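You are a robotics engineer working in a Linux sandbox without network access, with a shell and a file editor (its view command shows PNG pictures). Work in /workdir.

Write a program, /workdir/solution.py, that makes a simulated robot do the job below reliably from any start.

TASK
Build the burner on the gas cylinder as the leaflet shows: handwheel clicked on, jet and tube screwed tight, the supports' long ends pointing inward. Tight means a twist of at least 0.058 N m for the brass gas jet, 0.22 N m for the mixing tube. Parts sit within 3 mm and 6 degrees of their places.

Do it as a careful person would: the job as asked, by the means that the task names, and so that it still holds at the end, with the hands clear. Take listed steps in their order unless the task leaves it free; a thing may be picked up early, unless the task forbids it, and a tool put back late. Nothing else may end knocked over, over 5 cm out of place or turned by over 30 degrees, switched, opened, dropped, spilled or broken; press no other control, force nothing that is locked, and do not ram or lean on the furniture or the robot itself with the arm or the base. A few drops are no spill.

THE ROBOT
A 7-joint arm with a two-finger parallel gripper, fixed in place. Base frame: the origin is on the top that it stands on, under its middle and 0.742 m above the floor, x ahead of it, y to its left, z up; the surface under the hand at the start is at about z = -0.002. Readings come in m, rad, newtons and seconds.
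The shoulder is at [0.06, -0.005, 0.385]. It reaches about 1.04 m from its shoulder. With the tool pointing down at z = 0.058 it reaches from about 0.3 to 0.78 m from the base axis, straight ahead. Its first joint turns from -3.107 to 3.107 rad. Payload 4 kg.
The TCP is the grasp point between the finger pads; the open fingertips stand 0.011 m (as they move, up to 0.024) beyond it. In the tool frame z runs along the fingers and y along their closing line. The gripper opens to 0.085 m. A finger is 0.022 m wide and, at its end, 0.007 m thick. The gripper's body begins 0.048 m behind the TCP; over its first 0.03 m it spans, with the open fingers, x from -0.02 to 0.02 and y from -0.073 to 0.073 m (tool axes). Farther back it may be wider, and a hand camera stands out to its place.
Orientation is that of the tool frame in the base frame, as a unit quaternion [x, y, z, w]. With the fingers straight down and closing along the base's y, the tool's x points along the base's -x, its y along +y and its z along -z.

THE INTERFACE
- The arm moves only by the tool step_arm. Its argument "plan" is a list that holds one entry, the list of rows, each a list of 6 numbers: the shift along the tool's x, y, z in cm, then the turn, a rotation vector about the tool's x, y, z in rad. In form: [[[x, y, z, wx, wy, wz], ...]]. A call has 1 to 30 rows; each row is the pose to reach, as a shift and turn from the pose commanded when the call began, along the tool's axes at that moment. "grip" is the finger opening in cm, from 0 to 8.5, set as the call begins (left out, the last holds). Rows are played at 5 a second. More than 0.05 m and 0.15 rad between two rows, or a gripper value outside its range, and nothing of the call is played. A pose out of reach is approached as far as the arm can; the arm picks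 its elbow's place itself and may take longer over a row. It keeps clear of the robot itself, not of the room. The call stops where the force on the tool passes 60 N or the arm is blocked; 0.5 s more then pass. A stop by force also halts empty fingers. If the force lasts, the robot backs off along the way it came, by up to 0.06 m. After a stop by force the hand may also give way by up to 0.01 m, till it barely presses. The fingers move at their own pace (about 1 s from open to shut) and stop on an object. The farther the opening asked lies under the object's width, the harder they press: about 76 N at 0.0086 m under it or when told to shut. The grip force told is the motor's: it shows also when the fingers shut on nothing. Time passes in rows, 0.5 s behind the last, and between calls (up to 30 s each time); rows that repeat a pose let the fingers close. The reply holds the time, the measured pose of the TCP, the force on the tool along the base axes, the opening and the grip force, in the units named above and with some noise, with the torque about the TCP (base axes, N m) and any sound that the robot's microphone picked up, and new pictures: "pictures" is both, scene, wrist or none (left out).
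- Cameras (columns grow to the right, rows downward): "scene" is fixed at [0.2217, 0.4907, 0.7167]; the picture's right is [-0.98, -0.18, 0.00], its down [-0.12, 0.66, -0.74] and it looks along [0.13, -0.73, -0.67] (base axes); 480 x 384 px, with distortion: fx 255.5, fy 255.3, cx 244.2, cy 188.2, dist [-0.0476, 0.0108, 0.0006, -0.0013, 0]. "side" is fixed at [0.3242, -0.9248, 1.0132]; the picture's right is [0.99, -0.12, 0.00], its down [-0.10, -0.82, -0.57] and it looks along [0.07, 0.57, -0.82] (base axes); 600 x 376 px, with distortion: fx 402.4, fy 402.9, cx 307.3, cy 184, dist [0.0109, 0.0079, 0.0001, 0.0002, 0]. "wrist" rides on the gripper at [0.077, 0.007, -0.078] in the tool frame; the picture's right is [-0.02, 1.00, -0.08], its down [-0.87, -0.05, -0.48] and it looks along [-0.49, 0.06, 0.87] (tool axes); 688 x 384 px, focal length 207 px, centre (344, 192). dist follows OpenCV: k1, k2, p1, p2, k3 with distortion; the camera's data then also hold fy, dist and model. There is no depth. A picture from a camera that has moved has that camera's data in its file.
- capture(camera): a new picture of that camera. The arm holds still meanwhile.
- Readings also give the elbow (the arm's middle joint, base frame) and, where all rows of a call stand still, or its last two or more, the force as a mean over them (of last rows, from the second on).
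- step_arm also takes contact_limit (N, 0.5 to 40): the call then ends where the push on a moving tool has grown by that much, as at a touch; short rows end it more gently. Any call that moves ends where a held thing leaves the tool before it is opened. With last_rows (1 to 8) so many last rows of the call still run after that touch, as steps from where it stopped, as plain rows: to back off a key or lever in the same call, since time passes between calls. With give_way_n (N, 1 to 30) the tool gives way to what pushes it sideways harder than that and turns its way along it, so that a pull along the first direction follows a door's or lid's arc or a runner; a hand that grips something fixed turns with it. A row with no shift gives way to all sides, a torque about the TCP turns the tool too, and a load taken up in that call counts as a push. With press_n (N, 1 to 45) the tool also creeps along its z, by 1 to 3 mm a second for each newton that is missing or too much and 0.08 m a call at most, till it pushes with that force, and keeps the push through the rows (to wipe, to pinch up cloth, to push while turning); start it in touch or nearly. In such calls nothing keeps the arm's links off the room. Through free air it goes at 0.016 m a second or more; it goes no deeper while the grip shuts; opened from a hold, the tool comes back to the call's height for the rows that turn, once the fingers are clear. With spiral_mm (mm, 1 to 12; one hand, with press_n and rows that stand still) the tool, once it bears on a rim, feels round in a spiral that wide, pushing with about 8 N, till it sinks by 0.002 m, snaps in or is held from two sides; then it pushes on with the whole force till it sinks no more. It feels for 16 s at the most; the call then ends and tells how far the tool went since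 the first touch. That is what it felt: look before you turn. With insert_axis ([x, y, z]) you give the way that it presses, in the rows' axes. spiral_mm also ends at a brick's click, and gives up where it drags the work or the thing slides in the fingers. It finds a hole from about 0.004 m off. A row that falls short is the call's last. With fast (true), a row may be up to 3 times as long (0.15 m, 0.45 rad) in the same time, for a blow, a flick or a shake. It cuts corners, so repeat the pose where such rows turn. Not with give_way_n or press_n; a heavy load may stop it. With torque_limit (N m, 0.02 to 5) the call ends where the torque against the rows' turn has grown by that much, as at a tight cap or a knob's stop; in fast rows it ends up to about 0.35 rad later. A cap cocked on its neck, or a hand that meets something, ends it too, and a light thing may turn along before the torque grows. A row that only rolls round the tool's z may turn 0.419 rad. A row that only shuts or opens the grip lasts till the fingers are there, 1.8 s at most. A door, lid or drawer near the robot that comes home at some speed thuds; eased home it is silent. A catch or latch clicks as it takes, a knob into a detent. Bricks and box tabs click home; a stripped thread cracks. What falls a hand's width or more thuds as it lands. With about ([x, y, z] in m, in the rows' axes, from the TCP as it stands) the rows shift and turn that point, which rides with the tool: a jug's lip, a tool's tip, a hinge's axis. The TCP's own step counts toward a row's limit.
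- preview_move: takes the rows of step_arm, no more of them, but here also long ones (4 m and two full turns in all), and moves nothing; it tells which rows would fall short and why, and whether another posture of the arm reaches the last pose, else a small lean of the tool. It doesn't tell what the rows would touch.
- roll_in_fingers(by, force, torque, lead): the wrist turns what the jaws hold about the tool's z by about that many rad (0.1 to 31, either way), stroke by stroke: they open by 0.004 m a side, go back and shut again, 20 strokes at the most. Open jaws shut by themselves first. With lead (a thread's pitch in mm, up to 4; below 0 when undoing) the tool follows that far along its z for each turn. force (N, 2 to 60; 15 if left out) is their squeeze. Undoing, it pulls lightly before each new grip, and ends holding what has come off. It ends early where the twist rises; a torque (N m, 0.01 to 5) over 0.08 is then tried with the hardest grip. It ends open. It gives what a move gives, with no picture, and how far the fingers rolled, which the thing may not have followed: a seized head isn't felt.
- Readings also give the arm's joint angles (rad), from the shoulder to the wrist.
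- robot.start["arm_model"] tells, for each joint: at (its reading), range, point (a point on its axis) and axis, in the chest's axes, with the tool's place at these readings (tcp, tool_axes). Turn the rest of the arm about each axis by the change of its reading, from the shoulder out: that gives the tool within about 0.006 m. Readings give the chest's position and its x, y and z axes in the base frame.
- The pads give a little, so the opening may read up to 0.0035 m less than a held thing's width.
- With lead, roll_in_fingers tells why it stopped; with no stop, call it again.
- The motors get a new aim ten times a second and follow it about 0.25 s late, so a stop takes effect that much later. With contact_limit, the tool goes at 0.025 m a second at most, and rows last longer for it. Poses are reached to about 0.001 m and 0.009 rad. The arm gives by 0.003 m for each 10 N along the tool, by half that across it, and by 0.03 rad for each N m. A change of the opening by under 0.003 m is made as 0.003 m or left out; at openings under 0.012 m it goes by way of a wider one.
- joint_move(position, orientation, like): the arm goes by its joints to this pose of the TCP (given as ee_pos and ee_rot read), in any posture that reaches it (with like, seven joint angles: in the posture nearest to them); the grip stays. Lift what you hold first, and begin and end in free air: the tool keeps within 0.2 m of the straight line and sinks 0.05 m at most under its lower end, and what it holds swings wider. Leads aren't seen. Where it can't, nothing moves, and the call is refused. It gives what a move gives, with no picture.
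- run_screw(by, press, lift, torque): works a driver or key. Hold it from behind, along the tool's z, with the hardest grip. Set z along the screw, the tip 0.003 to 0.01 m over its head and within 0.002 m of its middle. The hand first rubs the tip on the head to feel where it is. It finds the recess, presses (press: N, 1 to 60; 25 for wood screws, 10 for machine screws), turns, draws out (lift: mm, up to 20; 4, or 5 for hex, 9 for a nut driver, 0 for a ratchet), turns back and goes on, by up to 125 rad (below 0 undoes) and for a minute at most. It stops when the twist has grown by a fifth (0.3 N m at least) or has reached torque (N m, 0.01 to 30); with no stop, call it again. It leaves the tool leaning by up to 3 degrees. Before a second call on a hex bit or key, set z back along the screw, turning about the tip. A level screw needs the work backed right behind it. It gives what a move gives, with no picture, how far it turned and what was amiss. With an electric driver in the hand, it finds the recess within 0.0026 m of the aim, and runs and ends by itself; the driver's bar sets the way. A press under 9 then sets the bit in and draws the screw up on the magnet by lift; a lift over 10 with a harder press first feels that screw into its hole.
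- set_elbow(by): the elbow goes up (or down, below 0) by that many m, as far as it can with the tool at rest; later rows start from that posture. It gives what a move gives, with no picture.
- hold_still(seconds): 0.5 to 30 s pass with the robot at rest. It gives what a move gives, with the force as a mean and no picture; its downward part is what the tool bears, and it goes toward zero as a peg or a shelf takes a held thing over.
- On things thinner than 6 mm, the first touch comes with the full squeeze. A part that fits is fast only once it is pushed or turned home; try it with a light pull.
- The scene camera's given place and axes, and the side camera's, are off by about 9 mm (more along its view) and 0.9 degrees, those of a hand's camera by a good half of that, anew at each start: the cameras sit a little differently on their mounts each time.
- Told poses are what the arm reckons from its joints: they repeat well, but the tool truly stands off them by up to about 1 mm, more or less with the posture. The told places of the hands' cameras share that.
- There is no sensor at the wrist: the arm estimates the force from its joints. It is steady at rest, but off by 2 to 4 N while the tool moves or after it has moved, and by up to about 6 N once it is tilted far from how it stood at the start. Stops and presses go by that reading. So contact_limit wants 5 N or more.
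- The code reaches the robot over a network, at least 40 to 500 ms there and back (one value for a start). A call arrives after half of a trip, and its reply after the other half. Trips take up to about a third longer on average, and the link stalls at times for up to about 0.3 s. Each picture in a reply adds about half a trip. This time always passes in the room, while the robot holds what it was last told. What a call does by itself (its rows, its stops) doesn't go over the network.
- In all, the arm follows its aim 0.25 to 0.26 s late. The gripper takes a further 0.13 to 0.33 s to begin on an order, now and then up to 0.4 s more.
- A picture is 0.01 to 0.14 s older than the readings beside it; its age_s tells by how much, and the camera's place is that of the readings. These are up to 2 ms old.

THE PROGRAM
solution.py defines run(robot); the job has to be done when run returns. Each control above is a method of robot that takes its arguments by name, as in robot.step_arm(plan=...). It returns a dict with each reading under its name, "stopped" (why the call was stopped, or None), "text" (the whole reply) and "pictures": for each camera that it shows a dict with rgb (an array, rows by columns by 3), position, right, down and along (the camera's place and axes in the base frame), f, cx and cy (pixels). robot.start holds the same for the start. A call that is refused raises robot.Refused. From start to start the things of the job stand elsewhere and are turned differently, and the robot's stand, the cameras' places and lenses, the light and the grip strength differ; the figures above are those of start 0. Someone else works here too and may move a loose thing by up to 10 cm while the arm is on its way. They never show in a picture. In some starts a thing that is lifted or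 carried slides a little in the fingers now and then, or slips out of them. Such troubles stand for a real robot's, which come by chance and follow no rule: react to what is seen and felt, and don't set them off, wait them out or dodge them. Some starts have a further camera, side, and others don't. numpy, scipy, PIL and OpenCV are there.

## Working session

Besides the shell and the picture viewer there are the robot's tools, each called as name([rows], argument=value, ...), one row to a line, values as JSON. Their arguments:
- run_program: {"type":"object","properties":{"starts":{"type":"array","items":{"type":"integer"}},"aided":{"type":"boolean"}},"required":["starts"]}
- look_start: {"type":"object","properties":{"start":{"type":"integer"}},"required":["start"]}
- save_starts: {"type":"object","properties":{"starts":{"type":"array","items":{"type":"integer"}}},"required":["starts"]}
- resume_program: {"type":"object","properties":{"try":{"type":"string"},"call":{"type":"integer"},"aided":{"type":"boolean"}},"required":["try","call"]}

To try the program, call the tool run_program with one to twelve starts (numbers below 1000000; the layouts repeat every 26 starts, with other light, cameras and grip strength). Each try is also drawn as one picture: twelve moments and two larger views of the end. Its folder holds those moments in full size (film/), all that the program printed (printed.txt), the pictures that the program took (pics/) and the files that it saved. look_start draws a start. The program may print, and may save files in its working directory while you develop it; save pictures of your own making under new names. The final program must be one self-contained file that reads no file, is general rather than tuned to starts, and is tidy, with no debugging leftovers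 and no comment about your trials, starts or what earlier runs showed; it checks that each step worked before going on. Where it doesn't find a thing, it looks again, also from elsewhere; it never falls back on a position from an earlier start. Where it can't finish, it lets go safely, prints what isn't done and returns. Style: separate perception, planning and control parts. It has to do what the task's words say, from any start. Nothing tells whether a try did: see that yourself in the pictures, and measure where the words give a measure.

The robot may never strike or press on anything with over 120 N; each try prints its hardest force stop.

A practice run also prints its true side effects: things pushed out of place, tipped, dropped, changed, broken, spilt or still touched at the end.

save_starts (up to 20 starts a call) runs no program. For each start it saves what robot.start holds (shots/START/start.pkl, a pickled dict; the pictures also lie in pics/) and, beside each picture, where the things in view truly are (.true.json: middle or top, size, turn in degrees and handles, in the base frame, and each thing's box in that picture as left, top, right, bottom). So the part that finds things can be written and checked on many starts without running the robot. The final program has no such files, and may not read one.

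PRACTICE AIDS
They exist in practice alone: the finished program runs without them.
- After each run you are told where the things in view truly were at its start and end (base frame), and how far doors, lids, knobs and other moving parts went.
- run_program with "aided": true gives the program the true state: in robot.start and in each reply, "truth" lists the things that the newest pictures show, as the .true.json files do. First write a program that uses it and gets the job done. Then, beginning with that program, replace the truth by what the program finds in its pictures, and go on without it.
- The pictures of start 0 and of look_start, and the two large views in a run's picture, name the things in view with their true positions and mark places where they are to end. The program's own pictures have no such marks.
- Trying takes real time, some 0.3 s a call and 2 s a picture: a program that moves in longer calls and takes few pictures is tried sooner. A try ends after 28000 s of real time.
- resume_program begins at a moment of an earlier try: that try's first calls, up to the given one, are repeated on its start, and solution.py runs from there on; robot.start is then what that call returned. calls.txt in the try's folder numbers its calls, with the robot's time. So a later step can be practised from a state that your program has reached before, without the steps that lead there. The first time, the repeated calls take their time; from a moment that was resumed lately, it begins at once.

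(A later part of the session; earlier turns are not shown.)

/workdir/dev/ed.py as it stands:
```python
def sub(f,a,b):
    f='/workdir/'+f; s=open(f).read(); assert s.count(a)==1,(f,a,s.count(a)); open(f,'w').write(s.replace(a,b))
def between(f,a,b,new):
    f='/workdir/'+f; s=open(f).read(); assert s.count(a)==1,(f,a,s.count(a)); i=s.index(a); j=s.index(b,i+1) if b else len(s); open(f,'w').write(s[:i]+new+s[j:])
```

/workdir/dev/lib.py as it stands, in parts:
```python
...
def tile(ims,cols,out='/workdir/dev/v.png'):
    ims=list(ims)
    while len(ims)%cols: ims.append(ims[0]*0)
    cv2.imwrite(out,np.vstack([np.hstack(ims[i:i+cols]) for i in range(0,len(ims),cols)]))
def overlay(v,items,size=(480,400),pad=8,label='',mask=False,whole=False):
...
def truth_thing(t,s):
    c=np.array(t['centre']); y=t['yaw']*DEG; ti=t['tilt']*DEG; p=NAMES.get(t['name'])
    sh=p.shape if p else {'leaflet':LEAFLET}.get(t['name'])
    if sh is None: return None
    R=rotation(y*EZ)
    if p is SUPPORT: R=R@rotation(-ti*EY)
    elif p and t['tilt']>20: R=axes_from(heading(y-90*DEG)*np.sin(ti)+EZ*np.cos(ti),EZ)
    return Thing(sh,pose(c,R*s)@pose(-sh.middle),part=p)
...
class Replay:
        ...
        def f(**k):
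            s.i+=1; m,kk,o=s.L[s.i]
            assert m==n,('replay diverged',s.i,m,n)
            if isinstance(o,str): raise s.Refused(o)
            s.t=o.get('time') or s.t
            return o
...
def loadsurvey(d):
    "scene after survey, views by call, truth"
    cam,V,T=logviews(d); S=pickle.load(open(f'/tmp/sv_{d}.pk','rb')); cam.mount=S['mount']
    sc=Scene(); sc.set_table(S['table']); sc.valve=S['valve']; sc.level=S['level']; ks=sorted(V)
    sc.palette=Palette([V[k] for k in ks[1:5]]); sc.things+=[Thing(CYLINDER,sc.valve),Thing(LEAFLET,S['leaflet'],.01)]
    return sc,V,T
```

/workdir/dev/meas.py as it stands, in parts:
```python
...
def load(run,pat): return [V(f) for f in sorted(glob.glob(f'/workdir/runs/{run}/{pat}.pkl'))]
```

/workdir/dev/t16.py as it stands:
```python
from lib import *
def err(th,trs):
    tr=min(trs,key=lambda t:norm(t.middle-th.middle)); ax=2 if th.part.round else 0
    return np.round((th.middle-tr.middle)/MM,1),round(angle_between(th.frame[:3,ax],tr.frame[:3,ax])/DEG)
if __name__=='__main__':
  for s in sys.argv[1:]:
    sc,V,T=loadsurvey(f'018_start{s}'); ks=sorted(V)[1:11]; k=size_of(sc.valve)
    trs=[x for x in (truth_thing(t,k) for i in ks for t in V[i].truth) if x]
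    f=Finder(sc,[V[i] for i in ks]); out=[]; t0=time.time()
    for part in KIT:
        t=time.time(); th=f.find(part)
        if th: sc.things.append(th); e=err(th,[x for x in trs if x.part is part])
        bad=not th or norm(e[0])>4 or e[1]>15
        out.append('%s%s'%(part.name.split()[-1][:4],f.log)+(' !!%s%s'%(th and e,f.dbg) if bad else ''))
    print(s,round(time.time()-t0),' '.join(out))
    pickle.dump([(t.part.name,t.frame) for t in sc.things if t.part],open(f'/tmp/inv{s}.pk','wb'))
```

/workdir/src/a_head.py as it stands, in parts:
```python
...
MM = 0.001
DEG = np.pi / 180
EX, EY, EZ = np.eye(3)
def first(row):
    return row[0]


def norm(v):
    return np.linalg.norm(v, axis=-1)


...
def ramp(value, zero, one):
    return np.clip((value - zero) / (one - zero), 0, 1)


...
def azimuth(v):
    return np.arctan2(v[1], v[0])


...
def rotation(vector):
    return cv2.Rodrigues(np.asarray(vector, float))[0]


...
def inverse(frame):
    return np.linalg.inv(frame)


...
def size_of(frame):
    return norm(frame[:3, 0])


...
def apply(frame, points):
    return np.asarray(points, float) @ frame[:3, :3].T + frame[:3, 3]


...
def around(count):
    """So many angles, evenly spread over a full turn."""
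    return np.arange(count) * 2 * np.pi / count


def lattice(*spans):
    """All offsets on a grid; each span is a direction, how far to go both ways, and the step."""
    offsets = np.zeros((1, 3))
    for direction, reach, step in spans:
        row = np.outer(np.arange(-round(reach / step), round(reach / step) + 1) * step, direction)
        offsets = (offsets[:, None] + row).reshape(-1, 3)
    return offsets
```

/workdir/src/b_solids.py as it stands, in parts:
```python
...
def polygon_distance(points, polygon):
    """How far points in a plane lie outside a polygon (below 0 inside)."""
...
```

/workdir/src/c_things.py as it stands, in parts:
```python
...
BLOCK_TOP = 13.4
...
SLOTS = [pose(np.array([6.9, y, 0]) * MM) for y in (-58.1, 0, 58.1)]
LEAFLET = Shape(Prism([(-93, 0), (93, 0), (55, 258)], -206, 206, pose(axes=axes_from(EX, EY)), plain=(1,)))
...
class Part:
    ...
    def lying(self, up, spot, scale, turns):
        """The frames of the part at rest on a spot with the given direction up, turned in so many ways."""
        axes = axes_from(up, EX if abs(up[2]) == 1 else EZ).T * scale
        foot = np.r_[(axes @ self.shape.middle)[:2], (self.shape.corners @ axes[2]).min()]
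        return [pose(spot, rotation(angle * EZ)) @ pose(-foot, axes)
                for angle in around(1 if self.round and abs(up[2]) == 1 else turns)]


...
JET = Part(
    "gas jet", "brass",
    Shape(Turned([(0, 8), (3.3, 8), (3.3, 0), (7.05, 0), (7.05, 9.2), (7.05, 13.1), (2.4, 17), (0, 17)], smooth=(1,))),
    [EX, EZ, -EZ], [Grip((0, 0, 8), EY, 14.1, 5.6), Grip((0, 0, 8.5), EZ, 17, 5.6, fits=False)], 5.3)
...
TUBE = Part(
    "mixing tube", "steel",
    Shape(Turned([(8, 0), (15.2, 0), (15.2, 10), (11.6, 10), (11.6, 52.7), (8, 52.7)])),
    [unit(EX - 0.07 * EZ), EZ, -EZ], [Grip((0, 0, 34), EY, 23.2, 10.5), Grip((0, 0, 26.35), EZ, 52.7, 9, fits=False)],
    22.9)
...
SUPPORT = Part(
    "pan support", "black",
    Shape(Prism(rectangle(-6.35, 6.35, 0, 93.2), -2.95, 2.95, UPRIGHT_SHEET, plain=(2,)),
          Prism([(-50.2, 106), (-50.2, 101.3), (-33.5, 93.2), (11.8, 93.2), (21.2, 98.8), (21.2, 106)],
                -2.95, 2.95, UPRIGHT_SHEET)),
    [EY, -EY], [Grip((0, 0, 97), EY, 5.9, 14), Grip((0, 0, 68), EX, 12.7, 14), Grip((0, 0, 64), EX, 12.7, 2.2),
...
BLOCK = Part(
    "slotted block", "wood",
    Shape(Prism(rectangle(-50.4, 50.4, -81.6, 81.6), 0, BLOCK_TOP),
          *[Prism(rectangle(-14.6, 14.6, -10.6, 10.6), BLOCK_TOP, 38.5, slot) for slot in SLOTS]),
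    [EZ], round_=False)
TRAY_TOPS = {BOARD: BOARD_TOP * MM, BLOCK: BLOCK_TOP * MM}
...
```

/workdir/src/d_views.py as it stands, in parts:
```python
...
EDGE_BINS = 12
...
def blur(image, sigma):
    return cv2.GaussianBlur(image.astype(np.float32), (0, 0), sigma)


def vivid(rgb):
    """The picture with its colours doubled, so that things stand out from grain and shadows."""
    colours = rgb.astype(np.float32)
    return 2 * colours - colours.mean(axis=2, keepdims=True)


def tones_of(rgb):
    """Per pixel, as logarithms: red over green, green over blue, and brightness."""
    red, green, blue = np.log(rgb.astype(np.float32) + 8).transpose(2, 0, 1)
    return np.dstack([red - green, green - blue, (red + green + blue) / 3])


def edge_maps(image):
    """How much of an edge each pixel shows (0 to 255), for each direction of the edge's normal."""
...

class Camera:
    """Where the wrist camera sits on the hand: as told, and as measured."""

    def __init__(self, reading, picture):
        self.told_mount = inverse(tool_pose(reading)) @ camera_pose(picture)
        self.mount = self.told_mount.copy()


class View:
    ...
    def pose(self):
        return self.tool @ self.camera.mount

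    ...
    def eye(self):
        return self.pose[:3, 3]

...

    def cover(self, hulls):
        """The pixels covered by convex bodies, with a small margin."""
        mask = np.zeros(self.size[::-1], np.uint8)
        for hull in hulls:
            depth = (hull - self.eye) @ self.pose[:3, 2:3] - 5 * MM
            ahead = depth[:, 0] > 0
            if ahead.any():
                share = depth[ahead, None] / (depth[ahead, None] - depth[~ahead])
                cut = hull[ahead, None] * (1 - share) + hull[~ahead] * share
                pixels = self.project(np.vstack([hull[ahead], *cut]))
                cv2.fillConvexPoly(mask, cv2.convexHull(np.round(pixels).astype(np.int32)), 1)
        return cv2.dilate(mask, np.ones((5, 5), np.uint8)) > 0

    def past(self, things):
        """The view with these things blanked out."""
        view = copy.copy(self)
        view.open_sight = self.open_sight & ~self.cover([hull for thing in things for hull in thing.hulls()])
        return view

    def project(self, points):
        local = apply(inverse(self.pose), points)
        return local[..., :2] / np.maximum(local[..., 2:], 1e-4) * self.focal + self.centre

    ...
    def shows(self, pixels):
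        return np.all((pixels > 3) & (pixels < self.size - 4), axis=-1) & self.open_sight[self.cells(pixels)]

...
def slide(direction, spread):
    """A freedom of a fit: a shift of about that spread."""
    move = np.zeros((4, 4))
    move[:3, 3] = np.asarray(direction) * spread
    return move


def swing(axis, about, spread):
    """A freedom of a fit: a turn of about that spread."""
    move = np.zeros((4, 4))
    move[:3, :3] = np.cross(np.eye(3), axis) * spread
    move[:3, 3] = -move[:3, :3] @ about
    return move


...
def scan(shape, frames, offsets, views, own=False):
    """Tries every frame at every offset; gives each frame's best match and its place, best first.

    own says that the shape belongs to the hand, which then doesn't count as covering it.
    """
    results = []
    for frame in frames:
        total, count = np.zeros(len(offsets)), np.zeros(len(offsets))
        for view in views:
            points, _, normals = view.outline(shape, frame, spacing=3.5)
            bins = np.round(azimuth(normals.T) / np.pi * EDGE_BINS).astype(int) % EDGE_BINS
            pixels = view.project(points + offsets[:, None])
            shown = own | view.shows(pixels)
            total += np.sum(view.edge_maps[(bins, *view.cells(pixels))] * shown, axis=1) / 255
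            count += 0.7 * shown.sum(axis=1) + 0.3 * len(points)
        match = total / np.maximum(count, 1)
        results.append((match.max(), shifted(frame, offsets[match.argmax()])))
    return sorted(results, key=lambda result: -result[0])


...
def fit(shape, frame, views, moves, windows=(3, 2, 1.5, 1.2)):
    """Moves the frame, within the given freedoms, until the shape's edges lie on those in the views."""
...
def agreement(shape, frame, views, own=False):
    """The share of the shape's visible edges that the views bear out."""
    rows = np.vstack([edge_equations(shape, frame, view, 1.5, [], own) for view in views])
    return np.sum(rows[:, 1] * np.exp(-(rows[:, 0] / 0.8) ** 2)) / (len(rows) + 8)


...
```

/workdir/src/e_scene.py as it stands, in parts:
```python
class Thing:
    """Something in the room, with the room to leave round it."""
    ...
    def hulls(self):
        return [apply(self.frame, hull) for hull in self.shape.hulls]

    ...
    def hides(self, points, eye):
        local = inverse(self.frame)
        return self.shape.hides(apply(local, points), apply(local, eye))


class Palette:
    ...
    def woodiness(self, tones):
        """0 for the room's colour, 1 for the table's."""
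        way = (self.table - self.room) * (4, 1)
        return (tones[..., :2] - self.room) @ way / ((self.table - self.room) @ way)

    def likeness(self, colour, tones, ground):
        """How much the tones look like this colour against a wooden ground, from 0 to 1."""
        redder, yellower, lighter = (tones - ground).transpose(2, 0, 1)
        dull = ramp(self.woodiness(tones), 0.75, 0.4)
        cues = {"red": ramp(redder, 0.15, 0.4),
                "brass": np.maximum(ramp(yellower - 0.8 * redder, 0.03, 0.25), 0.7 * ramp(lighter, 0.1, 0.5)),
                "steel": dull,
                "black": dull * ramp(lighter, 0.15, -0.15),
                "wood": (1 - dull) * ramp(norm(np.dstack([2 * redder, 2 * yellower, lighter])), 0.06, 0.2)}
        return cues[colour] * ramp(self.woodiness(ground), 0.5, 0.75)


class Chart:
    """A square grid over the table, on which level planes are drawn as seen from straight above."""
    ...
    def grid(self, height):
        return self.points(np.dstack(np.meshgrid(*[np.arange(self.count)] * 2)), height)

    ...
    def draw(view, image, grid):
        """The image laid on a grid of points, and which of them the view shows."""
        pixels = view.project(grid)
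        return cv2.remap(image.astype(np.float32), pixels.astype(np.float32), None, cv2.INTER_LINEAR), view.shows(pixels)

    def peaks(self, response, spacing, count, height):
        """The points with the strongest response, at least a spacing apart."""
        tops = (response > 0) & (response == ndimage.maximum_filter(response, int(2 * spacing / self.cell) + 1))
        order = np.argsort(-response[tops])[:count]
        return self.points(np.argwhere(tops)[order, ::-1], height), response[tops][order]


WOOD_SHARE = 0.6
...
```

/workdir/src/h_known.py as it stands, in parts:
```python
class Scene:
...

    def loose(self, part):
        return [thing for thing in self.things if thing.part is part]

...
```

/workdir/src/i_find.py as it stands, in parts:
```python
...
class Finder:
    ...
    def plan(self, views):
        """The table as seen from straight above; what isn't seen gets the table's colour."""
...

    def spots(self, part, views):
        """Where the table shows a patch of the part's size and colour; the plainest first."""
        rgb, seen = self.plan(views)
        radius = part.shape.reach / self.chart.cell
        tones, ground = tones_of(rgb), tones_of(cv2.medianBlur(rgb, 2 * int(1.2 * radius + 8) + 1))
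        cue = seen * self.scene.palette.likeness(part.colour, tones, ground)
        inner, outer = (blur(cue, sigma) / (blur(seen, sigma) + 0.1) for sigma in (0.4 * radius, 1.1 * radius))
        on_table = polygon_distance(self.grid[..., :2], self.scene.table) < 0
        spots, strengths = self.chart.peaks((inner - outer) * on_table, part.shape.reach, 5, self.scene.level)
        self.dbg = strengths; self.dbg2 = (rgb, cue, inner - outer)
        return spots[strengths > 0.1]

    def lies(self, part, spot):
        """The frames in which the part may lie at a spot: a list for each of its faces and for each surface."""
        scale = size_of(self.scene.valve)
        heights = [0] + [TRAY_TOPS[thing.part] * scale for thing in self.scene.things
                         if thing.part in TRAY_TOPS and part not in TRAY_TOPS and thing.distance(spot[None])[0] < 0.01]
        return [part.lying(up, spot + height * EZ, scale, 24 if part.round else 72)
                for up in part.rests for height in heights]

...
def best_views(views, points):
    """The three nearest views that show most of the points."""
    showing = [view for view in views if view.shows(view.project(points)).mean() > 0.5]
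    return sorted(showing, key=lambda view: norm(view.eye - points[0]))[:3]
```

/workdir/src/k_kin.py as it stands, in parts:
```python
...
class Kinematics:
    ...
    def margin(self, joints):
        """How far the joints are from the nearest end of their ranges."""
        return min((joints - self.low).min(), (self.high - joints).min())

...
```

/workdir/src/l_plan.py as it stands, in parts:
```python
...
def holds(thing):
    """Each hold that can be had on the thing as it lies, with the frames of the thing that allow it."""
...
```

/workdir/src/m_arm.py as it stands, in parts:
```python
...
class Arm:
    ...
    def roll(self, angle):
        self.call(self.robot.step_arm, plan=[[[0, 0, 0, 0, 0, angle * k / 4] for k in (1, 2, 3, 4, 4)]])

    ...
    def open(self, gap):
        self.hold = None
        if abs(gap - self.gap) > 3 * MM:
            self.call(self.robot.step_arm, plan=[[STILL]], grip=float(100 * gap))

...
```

View /workdir/dev/v.png

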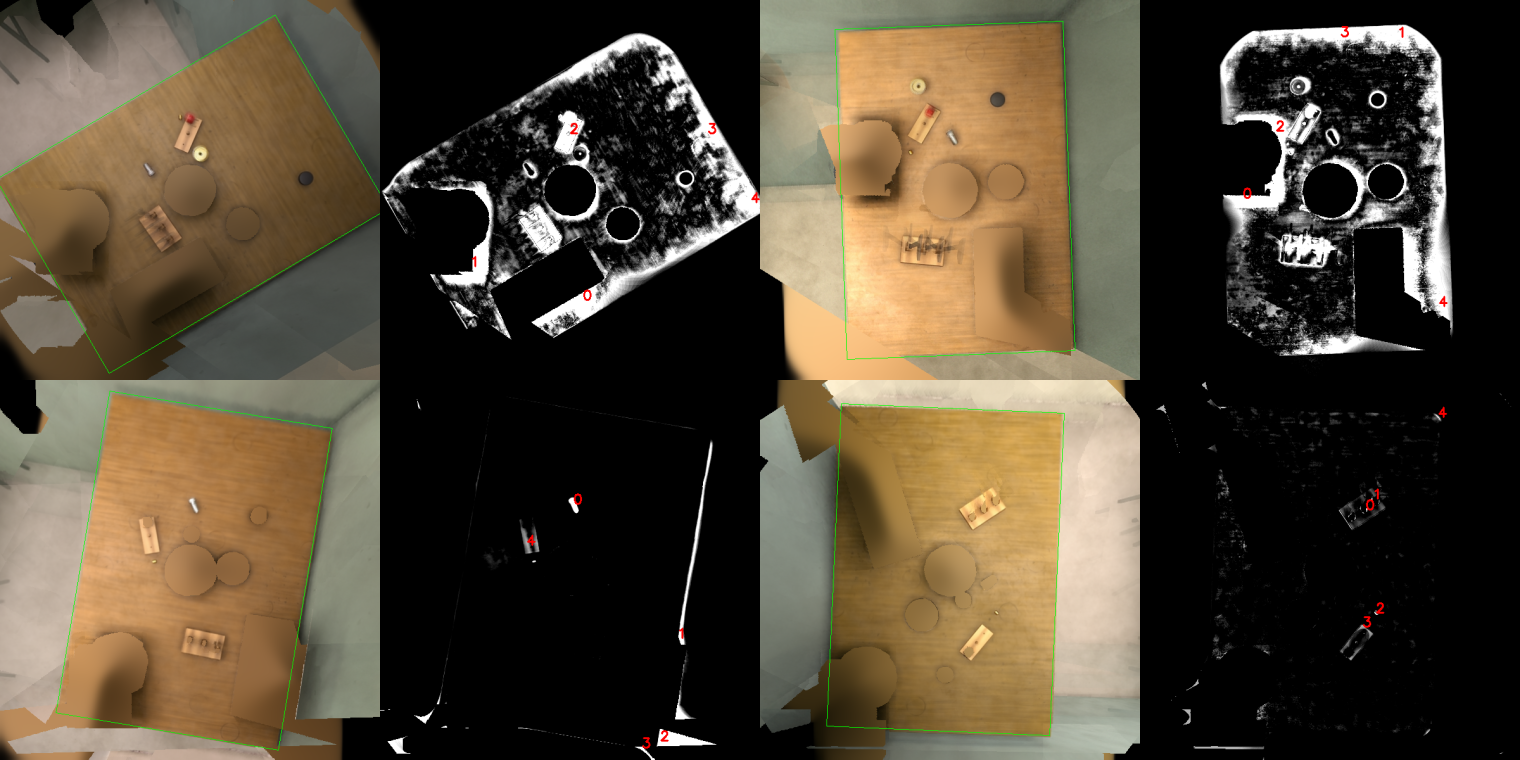

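```bash
cd /workdir/dev && python - <<'E'
from ed import *
between('src/i_find.py','    def spots(self, part, views):','    def lies','''    def outline_match(self, shape, frame, edges):
        """For each cell, how well the plan's edges match the shape's outline when its middle lies there."""
        middle = apply(frame, shape.middle)
        points, directions = shape.edges(apply(inverse(frame), middle + 2 * EZ), shape.reach / 6)
        offsets = np.round((apply(frame, points) - middle) / self.chart.cell).astype(int)
        total = np.zeros(edges.shape[1:], np.int32)
        for (column, row, _), normal in zip(offsets, np.cross(directions @ frame[:3, :3].T, EZ)):
            total += np.roll(edges[edge_bin(normal)], (-row, -column), axis=(0, 1))
        return total / (255 * len(offsets))

    def spots(self, part, views):
        """Where the table shows something of the part's outline and colour; the plainest first."""
        rgb, seen = self.plan(views)
        radius = part.shape.reach / self.chart.cell
        ground = tones_of(cv2.medianBlur(rgb, 2 * int(1.2 * radius + 8) + 1))
        colour = blur(seen * self.scene.palette.likeness(part.colour, tones_of(rgb), ground), 0.3 * radius)
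        edges = edge_maps(2 * vivid(rgb)) * ndimage.binary_erosion(seen)
        outline = np.max([self.outline_match(part.shape, frame, edges)
                          for frames in self.lies(part, np.zeros(3)) for frame in frames[:len(frames) // 2 + 1]], axis=0)
        on_table = polygon_distance(self.grid[..., :2], self.scene.table) < 0
        spots, strengths = self.chart.peaks(outline * colour * on_table, part.shape.reach, 5, self.scene.level)
        self.dbg = strengths; self.dbg2 = (rgb, np.clip(2 * outline * colour, 0, 1), colour)
        return spots[strengths > 0.05]

''')
sub('src/e_scene.py','''(1 - dull) * ramp(norm(np.dstack([2 * redder, 2 * yellower, lighter])), 0.06, 0.2)}''','1 - dull}')
sub('src/d_views.py',"            bins = np.round(azimuth(normals.T) / np.pi * EDGE_BINS).astype(int) % EDGE_BINS\n","")
sub('src/d_views.py',"[(bins, *view","[(edge_bin(normals), *view")
sub('src/d_views.py',"class Camera:",'''def edge_bin(normals):
    return np.round(azimuth(normals.T) / np.pi * EDGE_BINS).astype(int) % EDGE_BINS


class Camera:''')
E
(python t16.py 56 57 58 59 60 61 & python t16.py 62 63 64 65 66 67; wait) 2>&1 | sort | sed 's/array//g; s/  */ /g'
cat > t15.py <<'E'
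from lib import *
ims=[]
for s in (57,62,63,64):
    sc,V,T=loadsurvey(f'018_start{s}'); k=size_of(sc.valve)
    cl=eval([l for l in open(f'../runs/018_start{s}/printed.txt') if l.startswith('close mixing')][0].split('tube')[1].rsplit(' ',1)[0])
    ks=sorted(V)[1:11]
    th=truth_thing([t for i in ks for t in V[i].truth if t['name']=='mixing tube'][0],k)
    for v in best_views([V[i].past(sc.things) for i in ks],apply(th.frame,TUBE.shape.filling))+[V[cl[0]]]: ims.append(overlay(v,[(TUBE.shape,th.frame)],(300,220),pad=14,label=str(s)))
    while len(ims)%4: ims.append(ims[0]*0)
tile(ims,4)
E
python t15.py
```

```text
56 12 shie[0.8] bloc[0.72] supp[0.64] supp[0.0, 0.71] supp[0.0, 0.0, 0.65] boar[0.72] hand[0.7] cap[0.79] head[0.69] tube[0.66] jet[0.37, 0.61] !!(([ 0.2, -0.2, 0.2]), 96)[0.276 0.267 0.227 0.192 0.188]
57 23 shie[0.59] bloc[0.6] supp[0.51, 0.55, 0.57] supp[0.51, 0.55, 0.0, 0.17, 0.0, 0.0] supp[0.51, 0.0, 0.0, 0.17, 0.0, 0.0] boar[0.62] hand[0.55] cap[0.72] head[0.56, 0.33, 0.26, 0.14, 0.33] tube[0.36, 0.2] !!None[0.396 0.118 0.049 0.035 0.025] jet[0.33, 0.44, 0.45, 0.0, 0.0] !!(([-4.2, 2.5, 2. ]), 90)[0.401 0.383 0.377 0.134 0.105]
58 29 shie[0.76] bloc[0.38, 0.3, 0.18, 0.16, 0.2] !!None[0.362 0.287 0.251 0.244 0.237] supp[0.26, 0.0, 0.0, 0.0, 0.48] !!(([-225.3, 345.6, -60.4]), 99)[0.127 0.127 0.113 0.071 0.064] supp[0.26, 0.0, 0.0, 0.0, 0.45] !!(([-357.1, 329. , -60.4]), 68)[0.127 0.127 0.113 0.071 0.059] supp[0.26, 0.0, 0.0, 0.0] !!None[0.127 0.127 0.113 0.071 0.043] boar[0.64] hand[0.71] cap[0.86] head[0.72] tube[0.34, 0.21, 0.21, 0.46, 0.48] !!(([-924.3, 174.5, 1.3]), 82)[0.427 0.391 0.352 0.301 0.29 ] jet[0.57] !!(([-2.1, -3.4, 0.7]), 106)[0.507 0.445 0.43 0.382 0.373]
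59 11 shie[0.73] bloc[0.76] supp[0.72] supp[0.0, 0.71] supp[0.0, 0.0, 0.73] boar[0.79] hand[0.72] cap[0.84] head[0.69] tube[0.75] jet[0.4, 0.3, 0.63] !!(([-0.4, -1.1, 0.7]), 93)[0.313 0.262 0.26 0.226 0.207]
60 11 shie[0.87] bloc[0.77] supp[0.76] supp[0.0, 0.76] supp[0.0, 0.0, 0.78] boar[0.71] hand[0.75] cap[0.82] head[0.73] tube[0.7] jet[0.7]
61 11 shie[0.82] bloc[0.79] supp[0.7] supp[0.0, 0.74] supp[0.0, 0.0, 0.73] boar[0.76] hand[0.71] cap[0.84] head[0.73] tube[0.66] jet[0.63] !!(([-0.2, -3.2, 1.7]), 90)[0.485 0.479 0.403 0.255 0.243]
62 19 shie[0.63] bloc[0.61] supp[0.67] supp[0.0, 0.66] supp[0.0, 0.0, 0.54, 0.0, 0.0, 0.0, 0.24, 0.0] boar[0.68] hand[0.64] cap[0.78] head[0.66] tube[0.45, 0.05, 0.43, 0.0, 0.0] jet[0.64] !!(([-2.5, 1. , 1.3]), 94)[0.298 0.231 0.226 0.222 0.21 ]
63 12 shie[0.86] bloc[0.74] supp[0.7] supp[0.0, 0.74] supp[0.0, 0.0, 0.77] boar[0.77] !!(([ 0.7, -0.5, -2.2]), 179)[0.639 0.353 0.272 0.259 0.253] hand[0.71] cap[0.85] head[0.75] tube[0.52, 0.47, 0.22, 0.37, 0.43] !!(([21.4, -1.8, -0.3]), 88)[0.324 0.104 0.087 0.067 0.06 ] jet[0.37, 0.64] !!(([-3.1, -1.4, 1.7]), 90)[0.52 0.518 0.479 0.479 0.42 ]
64 12 shie[0.72] bloc[0.71] supp[0.69] supp[0.0, 0.65] supp[0.0, 0.0, 0.75] boar[0.75] hand[0.67] cap[0.81] head[0.63] tube[0.45, 0.0, 0.13] !!(([ -8.5, -12.4, 11.6]), 94)[0.385 0.078 0.073 0.041 0.037] jet[0.61]
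65 40 shie[0.84] bloc[0.22, 0.21, 0.21, 0.22, 0.18] !!None[0.22 0.2 0.2 0.195 0.193] supp[0.47, 0.23, 0.25, 0.0, 0.34] !!(([ 38. , 5.3, -65.7]), 177)[0.131 0.112 0.077 0.059 0.056] supp[0.23, 0.25, 0.47, 0.0, 0.34] !!(([ 6.7, 11.3, -63.5]), 91)[0.112 0.077 0.074 0.059 0.056] supp[0.23, 0.25, 0.0, 0.34, 0.38] !!None[0.112 0.077 0.059 0.056 0.056] boar[0.74] hand[0.72] cap[0.86] head[0.77] tube[0.31, 0.35, 0.41, 0.53, 0.66] jet[0.57] !!(([ 2. , -2.9, -0.2]), 101)[0.456 0.356 0.279 0.22 0.178]
66 11 shie[0.8] bloc[0.72] supp[0.66] supp[0.0, 0.65] supp[0.0, 0.0, 0.71] boar[0.72] hand[0.72] cap[0.81] head[0.64] tube[0.67] jet[0.56] !!(([0.9, 1. , 0.7]), 90)[0.38 0.319 0.283 0.271 0.263]
67 11 shie[0.83] bloc[0.75] supp[0.76] supp[0.0, 0.69] supp[0.0, 0.0, 0.76] boar[0.76] hand[0.75] cap[0.83] head[0.46, 0.67] tube[0.39, 0.68] jet[0.67] !!(([-152.3, 33.8, 12.1]), 83)[0.485 0.452 0.445 0.441 0.41 ]
```

View /workdir/dev/v.png

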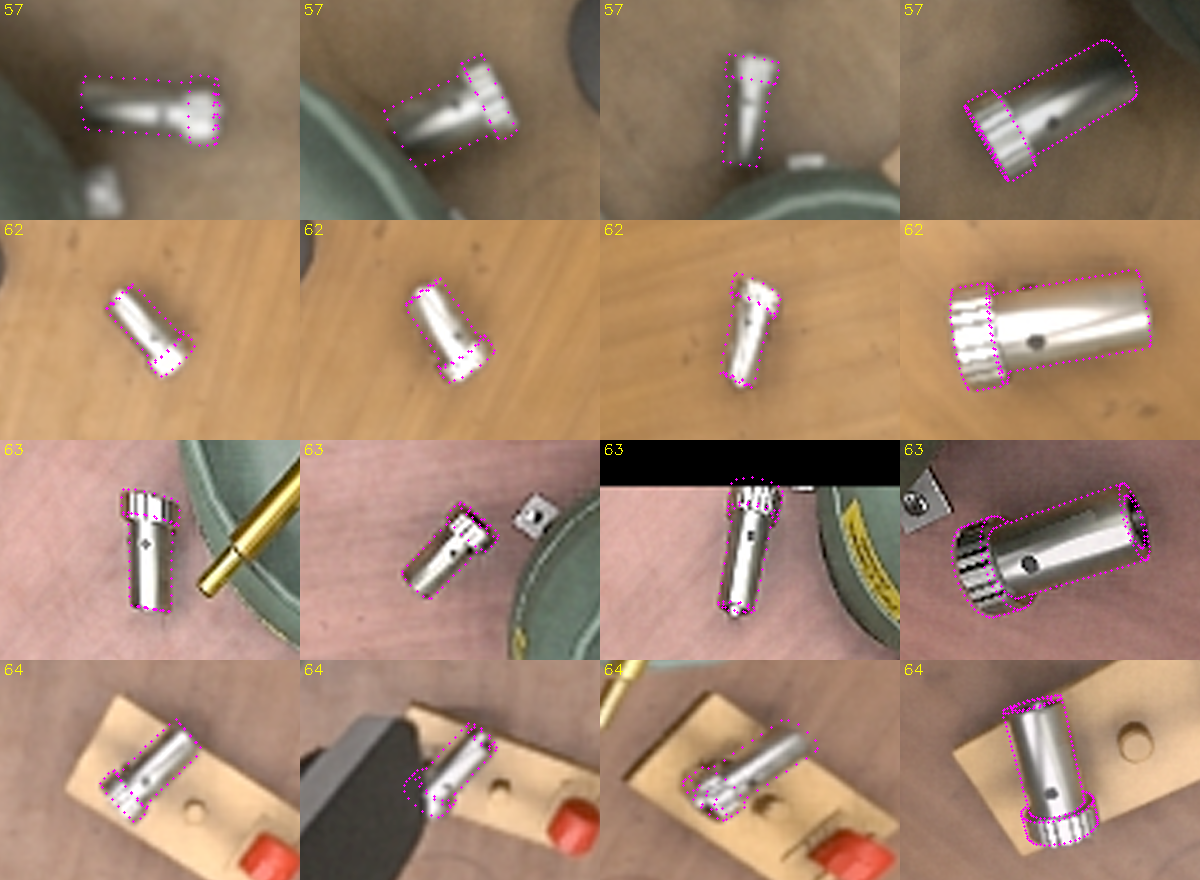

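```bash
cd /workdir/dev && cat > ../src/i_find.py <<'E'


LIKELY = 0.38  # the merit from which a thing counts as seen
CERTAIN = 0.55


def free_moves(frame, shape, rise=2 * MM, tilt=2 * DEG):
    """The freedoms of a thing that lies about: it is more likely shifted and turned than raised or tilted."""
    middle = apply(frame, shape.middle)
    return [slide(EX, 5 * MM), slide(EY, 5 * MM), slide(EZ, rise),
            swing(EX, middle, tilt), swing(EY, middle, tilt), swing(EZ, middle, 10 * DEG)]


def best_views(views, points):
    """The three nearest views that show most of the points."""
    showing = [view for view in views if view.shows(view.project(points)).mean() > 0.5]
    return sorted(showing, key=lambda view: norm(view.eye - points[0]))[:3]


def surroundings(rgb, radius):
    """The tones that the picture would have without things of up to this radius in pixels."""
    return tones_of(cv2.medianBlur(np.ascontiguousarray(rgb), 2 * int(min(1.2 * radius + 8, 120)) + 1))


class Search:
    """Looks in a set of views for one more part of a kind, past the things that the scene already holds."""

    def __init__(self, scene, views, part):
        self.scene, self.part, self.shape = scene, part, part.shape
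        self.views = [view.past([thing for thing in scene.things if thing.part not in TRAY_TOPS]) for view in views]
        self.chart = Chart(scene.valve[:3, 3], 0.75, 2.5 * MM)
        self.grid = self.chart.grid(scene.level + 0.01)

    def plan(self):
        """The table as seen from straight above, and which cells were seen; the others get the table's colour."""
        total = weights = 0
        for view in self.views:
            rgb, shown = self.chart.draw(view, view.rgb, self.grid)
            drop, distance = view.eye[2] - self.scene.level, norm(self.grid - view.eye)
            weight = (shown & (distance < 2.2 * drop)) * (drop / distance ** 2) ** 3
            total, weights = total + rgb * weight[..., None], weights + weight
        rgb, seen = (total / np.maximum(weights, 1e-9)[..., None]).astype(np.uint8), weights > 0
        wooden = seen & (self.scene.palette.woodiness(tones_of(rgb)) > WOOD_SHARE)
        rgb[~seen] = (blur(rgb * wooden[..., None], 25) / (blur(wooden, 25)[..., None] + 1e-6))[~seen]
        return rgb, seen

    def patches(self, rgb, seen):
        """For each cell, how much it looks like the middle of a patch of the part's size and colour."""
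        radius = self.shape.reach / self.chart.cell
        cue = seen * self.scene.palette.likeness(self.part.colour, tones_of(rgb), surroundings(rgb, radius))
        inner, outer = (blur(cue, sigma) / (blur(seen, sigma) + 0.1) for sigma in (0.4 * radius, 1.1 * radius))
        return inner - outer

    def outlines(self, rgb, seen):
        """For each cell, how well the edges round it match the outline of the part lying flat."""
        edges = edge_maps(2 * vivid(rgb)) * ndimage.binary_erosion(seen)
        best = 0
        for frame in self.part.lying(self.part.rests[0], np.zeros(3), size_of(self.scene.valve), 48):
            points, directions = self.shape.edges(apply(inverse(frame), 2 * EZ), 0.015)
            cells = np.round(apply(frame, points) / self.chart.cell).astype(int)
            total = np.zeros(seen.shape, np.int32)
            for (column, row, _), direction in zip(cells, edge_bin(np.cross(directions @ frame[:3, :3].T, EZ))):
                total += np.roll(edges[direction], (-row, -column), axis=(0, 1))
            best = np.maximum(best, total / (255 * len(cells)))
        return best - 0.15

    def lies(self, spot):
        """The frames in which the part may lie at a spot: a list for each of its faces and for each surface."""
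        scale = size_of(self.scene.valve)
        trays = [thing.part for thing in self.scene.things
                 if thing.part in TRAY_TOPS and thing.distance(spot[None])[0] < 0.01]
        return [self.part.lying(up, spot + height * scale * EZ, scale, 24 if self.part.round else 72)
                for up in self.part.rests for height in [0] + [TRAY_TOPS[tray] for tray in trays]]

    def guesses(self):
        """The lies that the part may be near, place by place, the likeliest first."""
        for block in self.scene.all(BLOCK) if self.part is SUPPORT else ():
            for slot in SLOTS:
                foot = block.frame @ slot @ pose(BLOCK_TOP * MM * EZ)
                yield [[foot @ pose(axes=rotation(angle * EZ) @ rotation(-3 * DEG * EY)) for angle in around(2)]]
        response = (self.patches if self.part.round else self.outlines)(*self.plan())
        response *= polygon_distance(self.grid[..., :2], self.scene.table) < 0
        spots, strengths = self.chart.peaks(response, self.shape.reach, 6, self.scene.level)
        self.dbg = strengths
        yield from map(self.lies, spots[strengths > 0.1])

    def colour_match(self, thing, views):
        """How much more of the part's colour the views show inside the thing's outline than round it."""
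        matches = []
        for view in views:
            inside = view.cover(thing.hulls(), 0)
            radius = np.sqrt(inside.sum() / np.pi)
            rim = view.cover(thing.hulls(), 2 + int(0.3 * radius)) & ~view.cover(thing.hulls(), 1)
            cue = self.scene.palette.likeness(self.part.colour, view.tones, surroundings(view.rgb, 1.4 * radius))
            shares = [cue[area & view.open_sight].sum() / (1 + np.sum(area & view.open_sight)) for area in (inside, rim)]
            matches.append(shares[0] - shares[1])
        return np.mean(matches)

    def match(self, lies):
        """How well the views bear out the part near one of these lies, and the thing that it then is."""
        points = apply(lies[0][0], self.shape.filling)
        views = best_views(self.views, points)
        results = []
        for frames in lies if views else ():
            step = 1.3 * norm(views[0].eye - points[0]) / views[0].focal
            reach = min(5 * MM + 0.4 * self.shape.reach, 0.021)
            scanned = scan(self.shape, frames, lattice((EX, reach, step), (EY, reach, step)), views)
            fitted = [fit(self.shape, frame, views, free_moves(frame, self.shape)) for _, frame in scanned[:4]]
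            edges, frame = max(((agreement(self.shape, frame, views), frame) for frame in fitted), key=first)
            thing = Thing(self.shape, frame, part=self.part)
            if np.mean(self.scene.distance(apply(frame, self.shape.filling)) < 0) < 0.25:
                results.append((0.7 * edges + 0.3 * self.colour_match(thing, views), thing)); thing.dbg = (edges, self.colour_match(thing, views))
        return max(results, key=first, default=(0.0, None))

    def find(self):
        """The thing, or None."""
        best = (LIKELY, None); self.log = []; self.dbg = None
        for lies in self.guesses():
            found = self.match(lies); self.log.append('%d/%d' % tuple(100 * np.array(found[1].dbg)) if found[1] else '-')
            best = max(best, found, key=first)
            if best[0] > CERTAIN:
                break
        return best[1]
E
python - <<'E'
from ed import *
sub('src/h_known.py','def loose(','def all(')
sub('src/e_scene.py','1 - dull}','ramp(norm(np.dstack([2 * redder, 2 * yellower, np.maximum(lighter, 0)])), 0.06, 0.2)}')
sub('src/d_views.py','''    def cover(self, hulls):
        """The pixels covered by convex bodies, with a small margin."""''','''    def cover(self, hulls, margin=2):
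        """The pixels covered by convex bodies, with a margin."""''')
sub('src/d_views.py','np.ones((5, 5), np.uint8)','np.ones((2 * margin + 1,) * 2, np.uint8)')
sub('dev/t16.py',"f=Finder(sc,[V[i] for i in ks]); out","out")
sub('dev/t16.py',"th=f.find(part)","f=Search(sc,[V[i] for i in ks],part); th=f.find()")
sub('dev/t16.py',"[:4],f.log)","[:4],','.join(x for x in f.log if x!='-'))")
sub('dev/t16.py',"or e[1]>15","+(part is JET) or e[1]>15 and part is not JET")
E
(python t16.py 56 57 58 59 60 61 & python t16.py 62 63 64 65 66 67; wait) 2>&1 | sort | sed 's/array//g; s/  */ /g'
cat > t15.py <<'E'
from lib import *
sc,V,T=loadsurvey(f'018_start58'); k=size_of(sc.valve); ks=sorted(V)[1:11]
lf=truth_thing(T['leaflet'][0],k); print(T['leaflet'],sc.things[2].frame)
tile([overlay(V[i],[(LEAFLET,sc.things[2].frame),(LEAFLET,lf.frame)],(460,256),whole=True) for i in ks[:9]],3)
E
python t15.py
```

```text
56 38 shie80/97 bloc71/44 supp64/28,70/27 supp64/28,65/27,35/0,38/5,43/-1 supp64/28,35/0,43/3,16/-2 boar71/78 hand70/88 cap79/73 head69/71 tube65/53 jet20/9,60/43
57 49 shie58/96 bloc60/31,28/43 supp51/23,54/30,56/30,37/2,23/0 supp51/23,54/30,37/0,23/0 supp51/23,37/0,23/0,29/0 boar62/77 hand55/76 cap72/83 head55/85 tube37/55,10/0,9/10 !!(([1.7, 5.1, 0.8]), 5)[0.453 0.434 0.418 0.224 0.16 0.14 ] jet48/70
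58 18 shie75/78 bloc24/2,75/61 supp72/34 supp75/51 supp74/51 boar63/89 hand70/83 cap85/87 head72/96 tube21/18,49/36,64/56 jet53/78
59 15 shie73/94 bloc76/64 supp71/20 supp70/20 supp73/25 boar79/81 hand72/82 cap84/84 head69/67 tube72/50 jet63/33,40/32,59/30
60 13 shie87/95 bloc76/32 supp76/34 supp76/30 supp78/33 boar70/52 hand74/84 cap81/73 head22/3,73/72 tube69/55 jet69/69
61 12 shie82/95 bloc78/56 supp69/40 supp73/40 supp72/43 boar75/92 hand71/81 cap84/78 head73/92 tube65/64 jet62/79
62 25 shie62/97 bloc61/71 supp66/42 supp65/32 supp53/36,43/0 boar67/84 hand63/74 cap77/84 head65/96 tube47/72,42/35 !!(([-2.8, 2.7, 1.4]), 9)[0.429 0.361 0.209 0.192 0.19 0.178] jet64/49
63 14 shie85/93 bloc74/57 supp69/46 supp74/44 supp76/46 boar76/96 !!(([ 0.7, -0.5, -2.2]), 179)[0.524 0.23 0.146 0.137 0.137 0.13 ] hand71/80 cap85/70 head74/90 tube74/50 jet65/81
64 15 shie71/95 bloc71/78 supp69/48 supp65/42 supp74/41 boar75/90 hand66/82 cap81/80 head63/97 tube43/41,8/-19 !!(([-10.4, -12.2, 11.3]), 94)[0.415 0.254 0.105 0.104 0.101 0.099] jet63/85
65 15 shie83/95 bloc75/57 supp73/37 supp71/22 supp75/29 boar73/85 hand72/80 cap86/82 head77/88 tube23/26,66/47 jet55/75
66 30 shie80/97 bloc72/51 supp65/20,65/41 supp65/20,71/38 supp65/20,47/0,36/0,40/-2,41/0,21/0 boar72/81 hand72/78 cap81/89 head64/94 tube66/53 jet56/79
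67 16 shie85/84 bloc74/73 supp75/42 supp68/38 supp75/45 boar76/96 hand74/69 cap82/80 head66/96 tube17/0,68/56 jet63/84
[{'name': 'leaflet', 'centre': [0.099, 0.49, 0.135], 'size': [0.452, 0.207, 0.285], 'yaw': -1.0, 'tilt': 0, 'foot_top_z': [-0.008, 0.278]}] [[ 0.982  0.022  0.     0.122]
 [-0.022  0.982  0.     0.476]
 [ 0.     0.     0.982 -0.003]
 [ 0.     0.     0.     1.   ]]
```

View /workdir/dev/v.png

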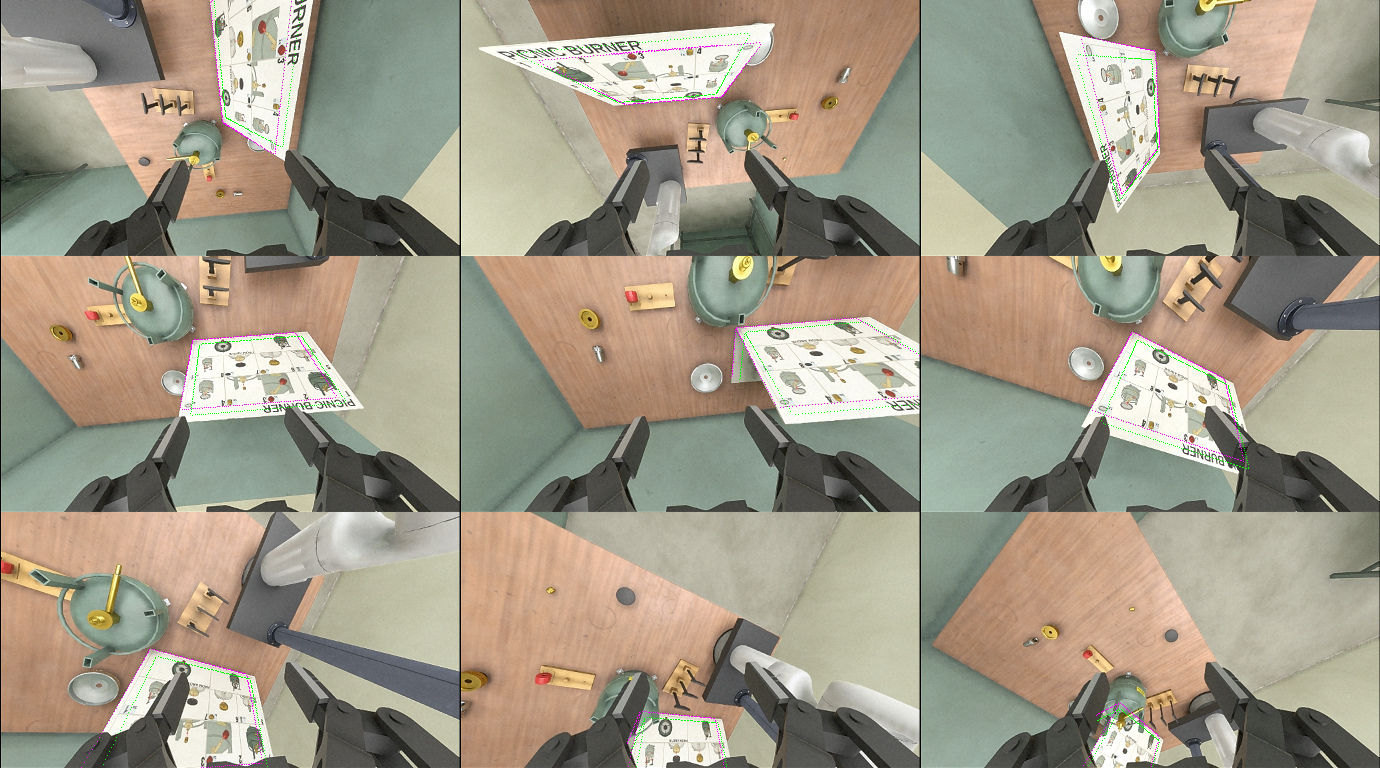

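```bash
cd /workdir/dev && python - <<'E'
from lib import *
import json
o={}
for s in range(26):
    for f in glob.glob(f'/workdir/shots/{s}/pics/*.true.json')+glob.glob(f'/workdir/shots/{s}/*.true.json'):
        J=json.load(open(f)); J=J if isinstance(J,list) else J.get('things',J)
        for t in J:
            if t['name']=='leaflet': o[s]=t['size']
for s in range(56,68):
    for n,k,r in pickle.load(open(f'/workdir/runs/018_start{s}/log.pkl','rb')):
        for t in (r.get('truth') or [] if isinstance(r,dict) else []):
            if t['name']=='leaflet': o[s]=t['size']
print({k:(round(v[0]*1000),round(v[2]*1000)) for k,v in o.items()})
# rectified leaflets
ims=[]
for s in (56,58,60,63,65,67):
    sc,V,T=loadsurvey(f'018_start{s}'); t=T['leaflet'][0]; k=t['size'][0]/.412; F=pose(t['centre'],rotation(t['yaw']*DEG*EZ)*k)@pose(-LEAFLET.middle)
    u,w=np.meshgrid(np.linspace(-.206,.206,480),np.linspace(1,0,330)); P=apply(F,np.dstack([u,-.093+w*.148,w*.258]))
    best=max(V.values(),key=lambda v:v.shows(v.project(P[::9,::9])).mean()**6*np.minimum(cv2.contourArea(v.project(P[[0,0,-1,-1],[0,-1,-1,0]]).astype(np.float32),True),60000)*(not sc.things[1].hides(P[::60,::60].reshape(-1,3),v.eye).mean()>.1))
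    ims.append(Chart.draw(best,best.rgb,P)[0].astype(np.uint8)[:,:,::-1])
tile(ims,3)
E
```

```text
{0: (410, 259), 5: (433, 274), 8: (410, 259), 16: (442, 279), 18: (411, 260), 56: (405, 256), 57: (433, 274), 58: (452, 285), 59: (413, 261), 60: (410, 259), 61: (434, 274), 62: (393, 248), 63: (430, 272), 64: (434, 274), 65: (448, 283), 66: (436, 275), 67: (424, 268)}
```

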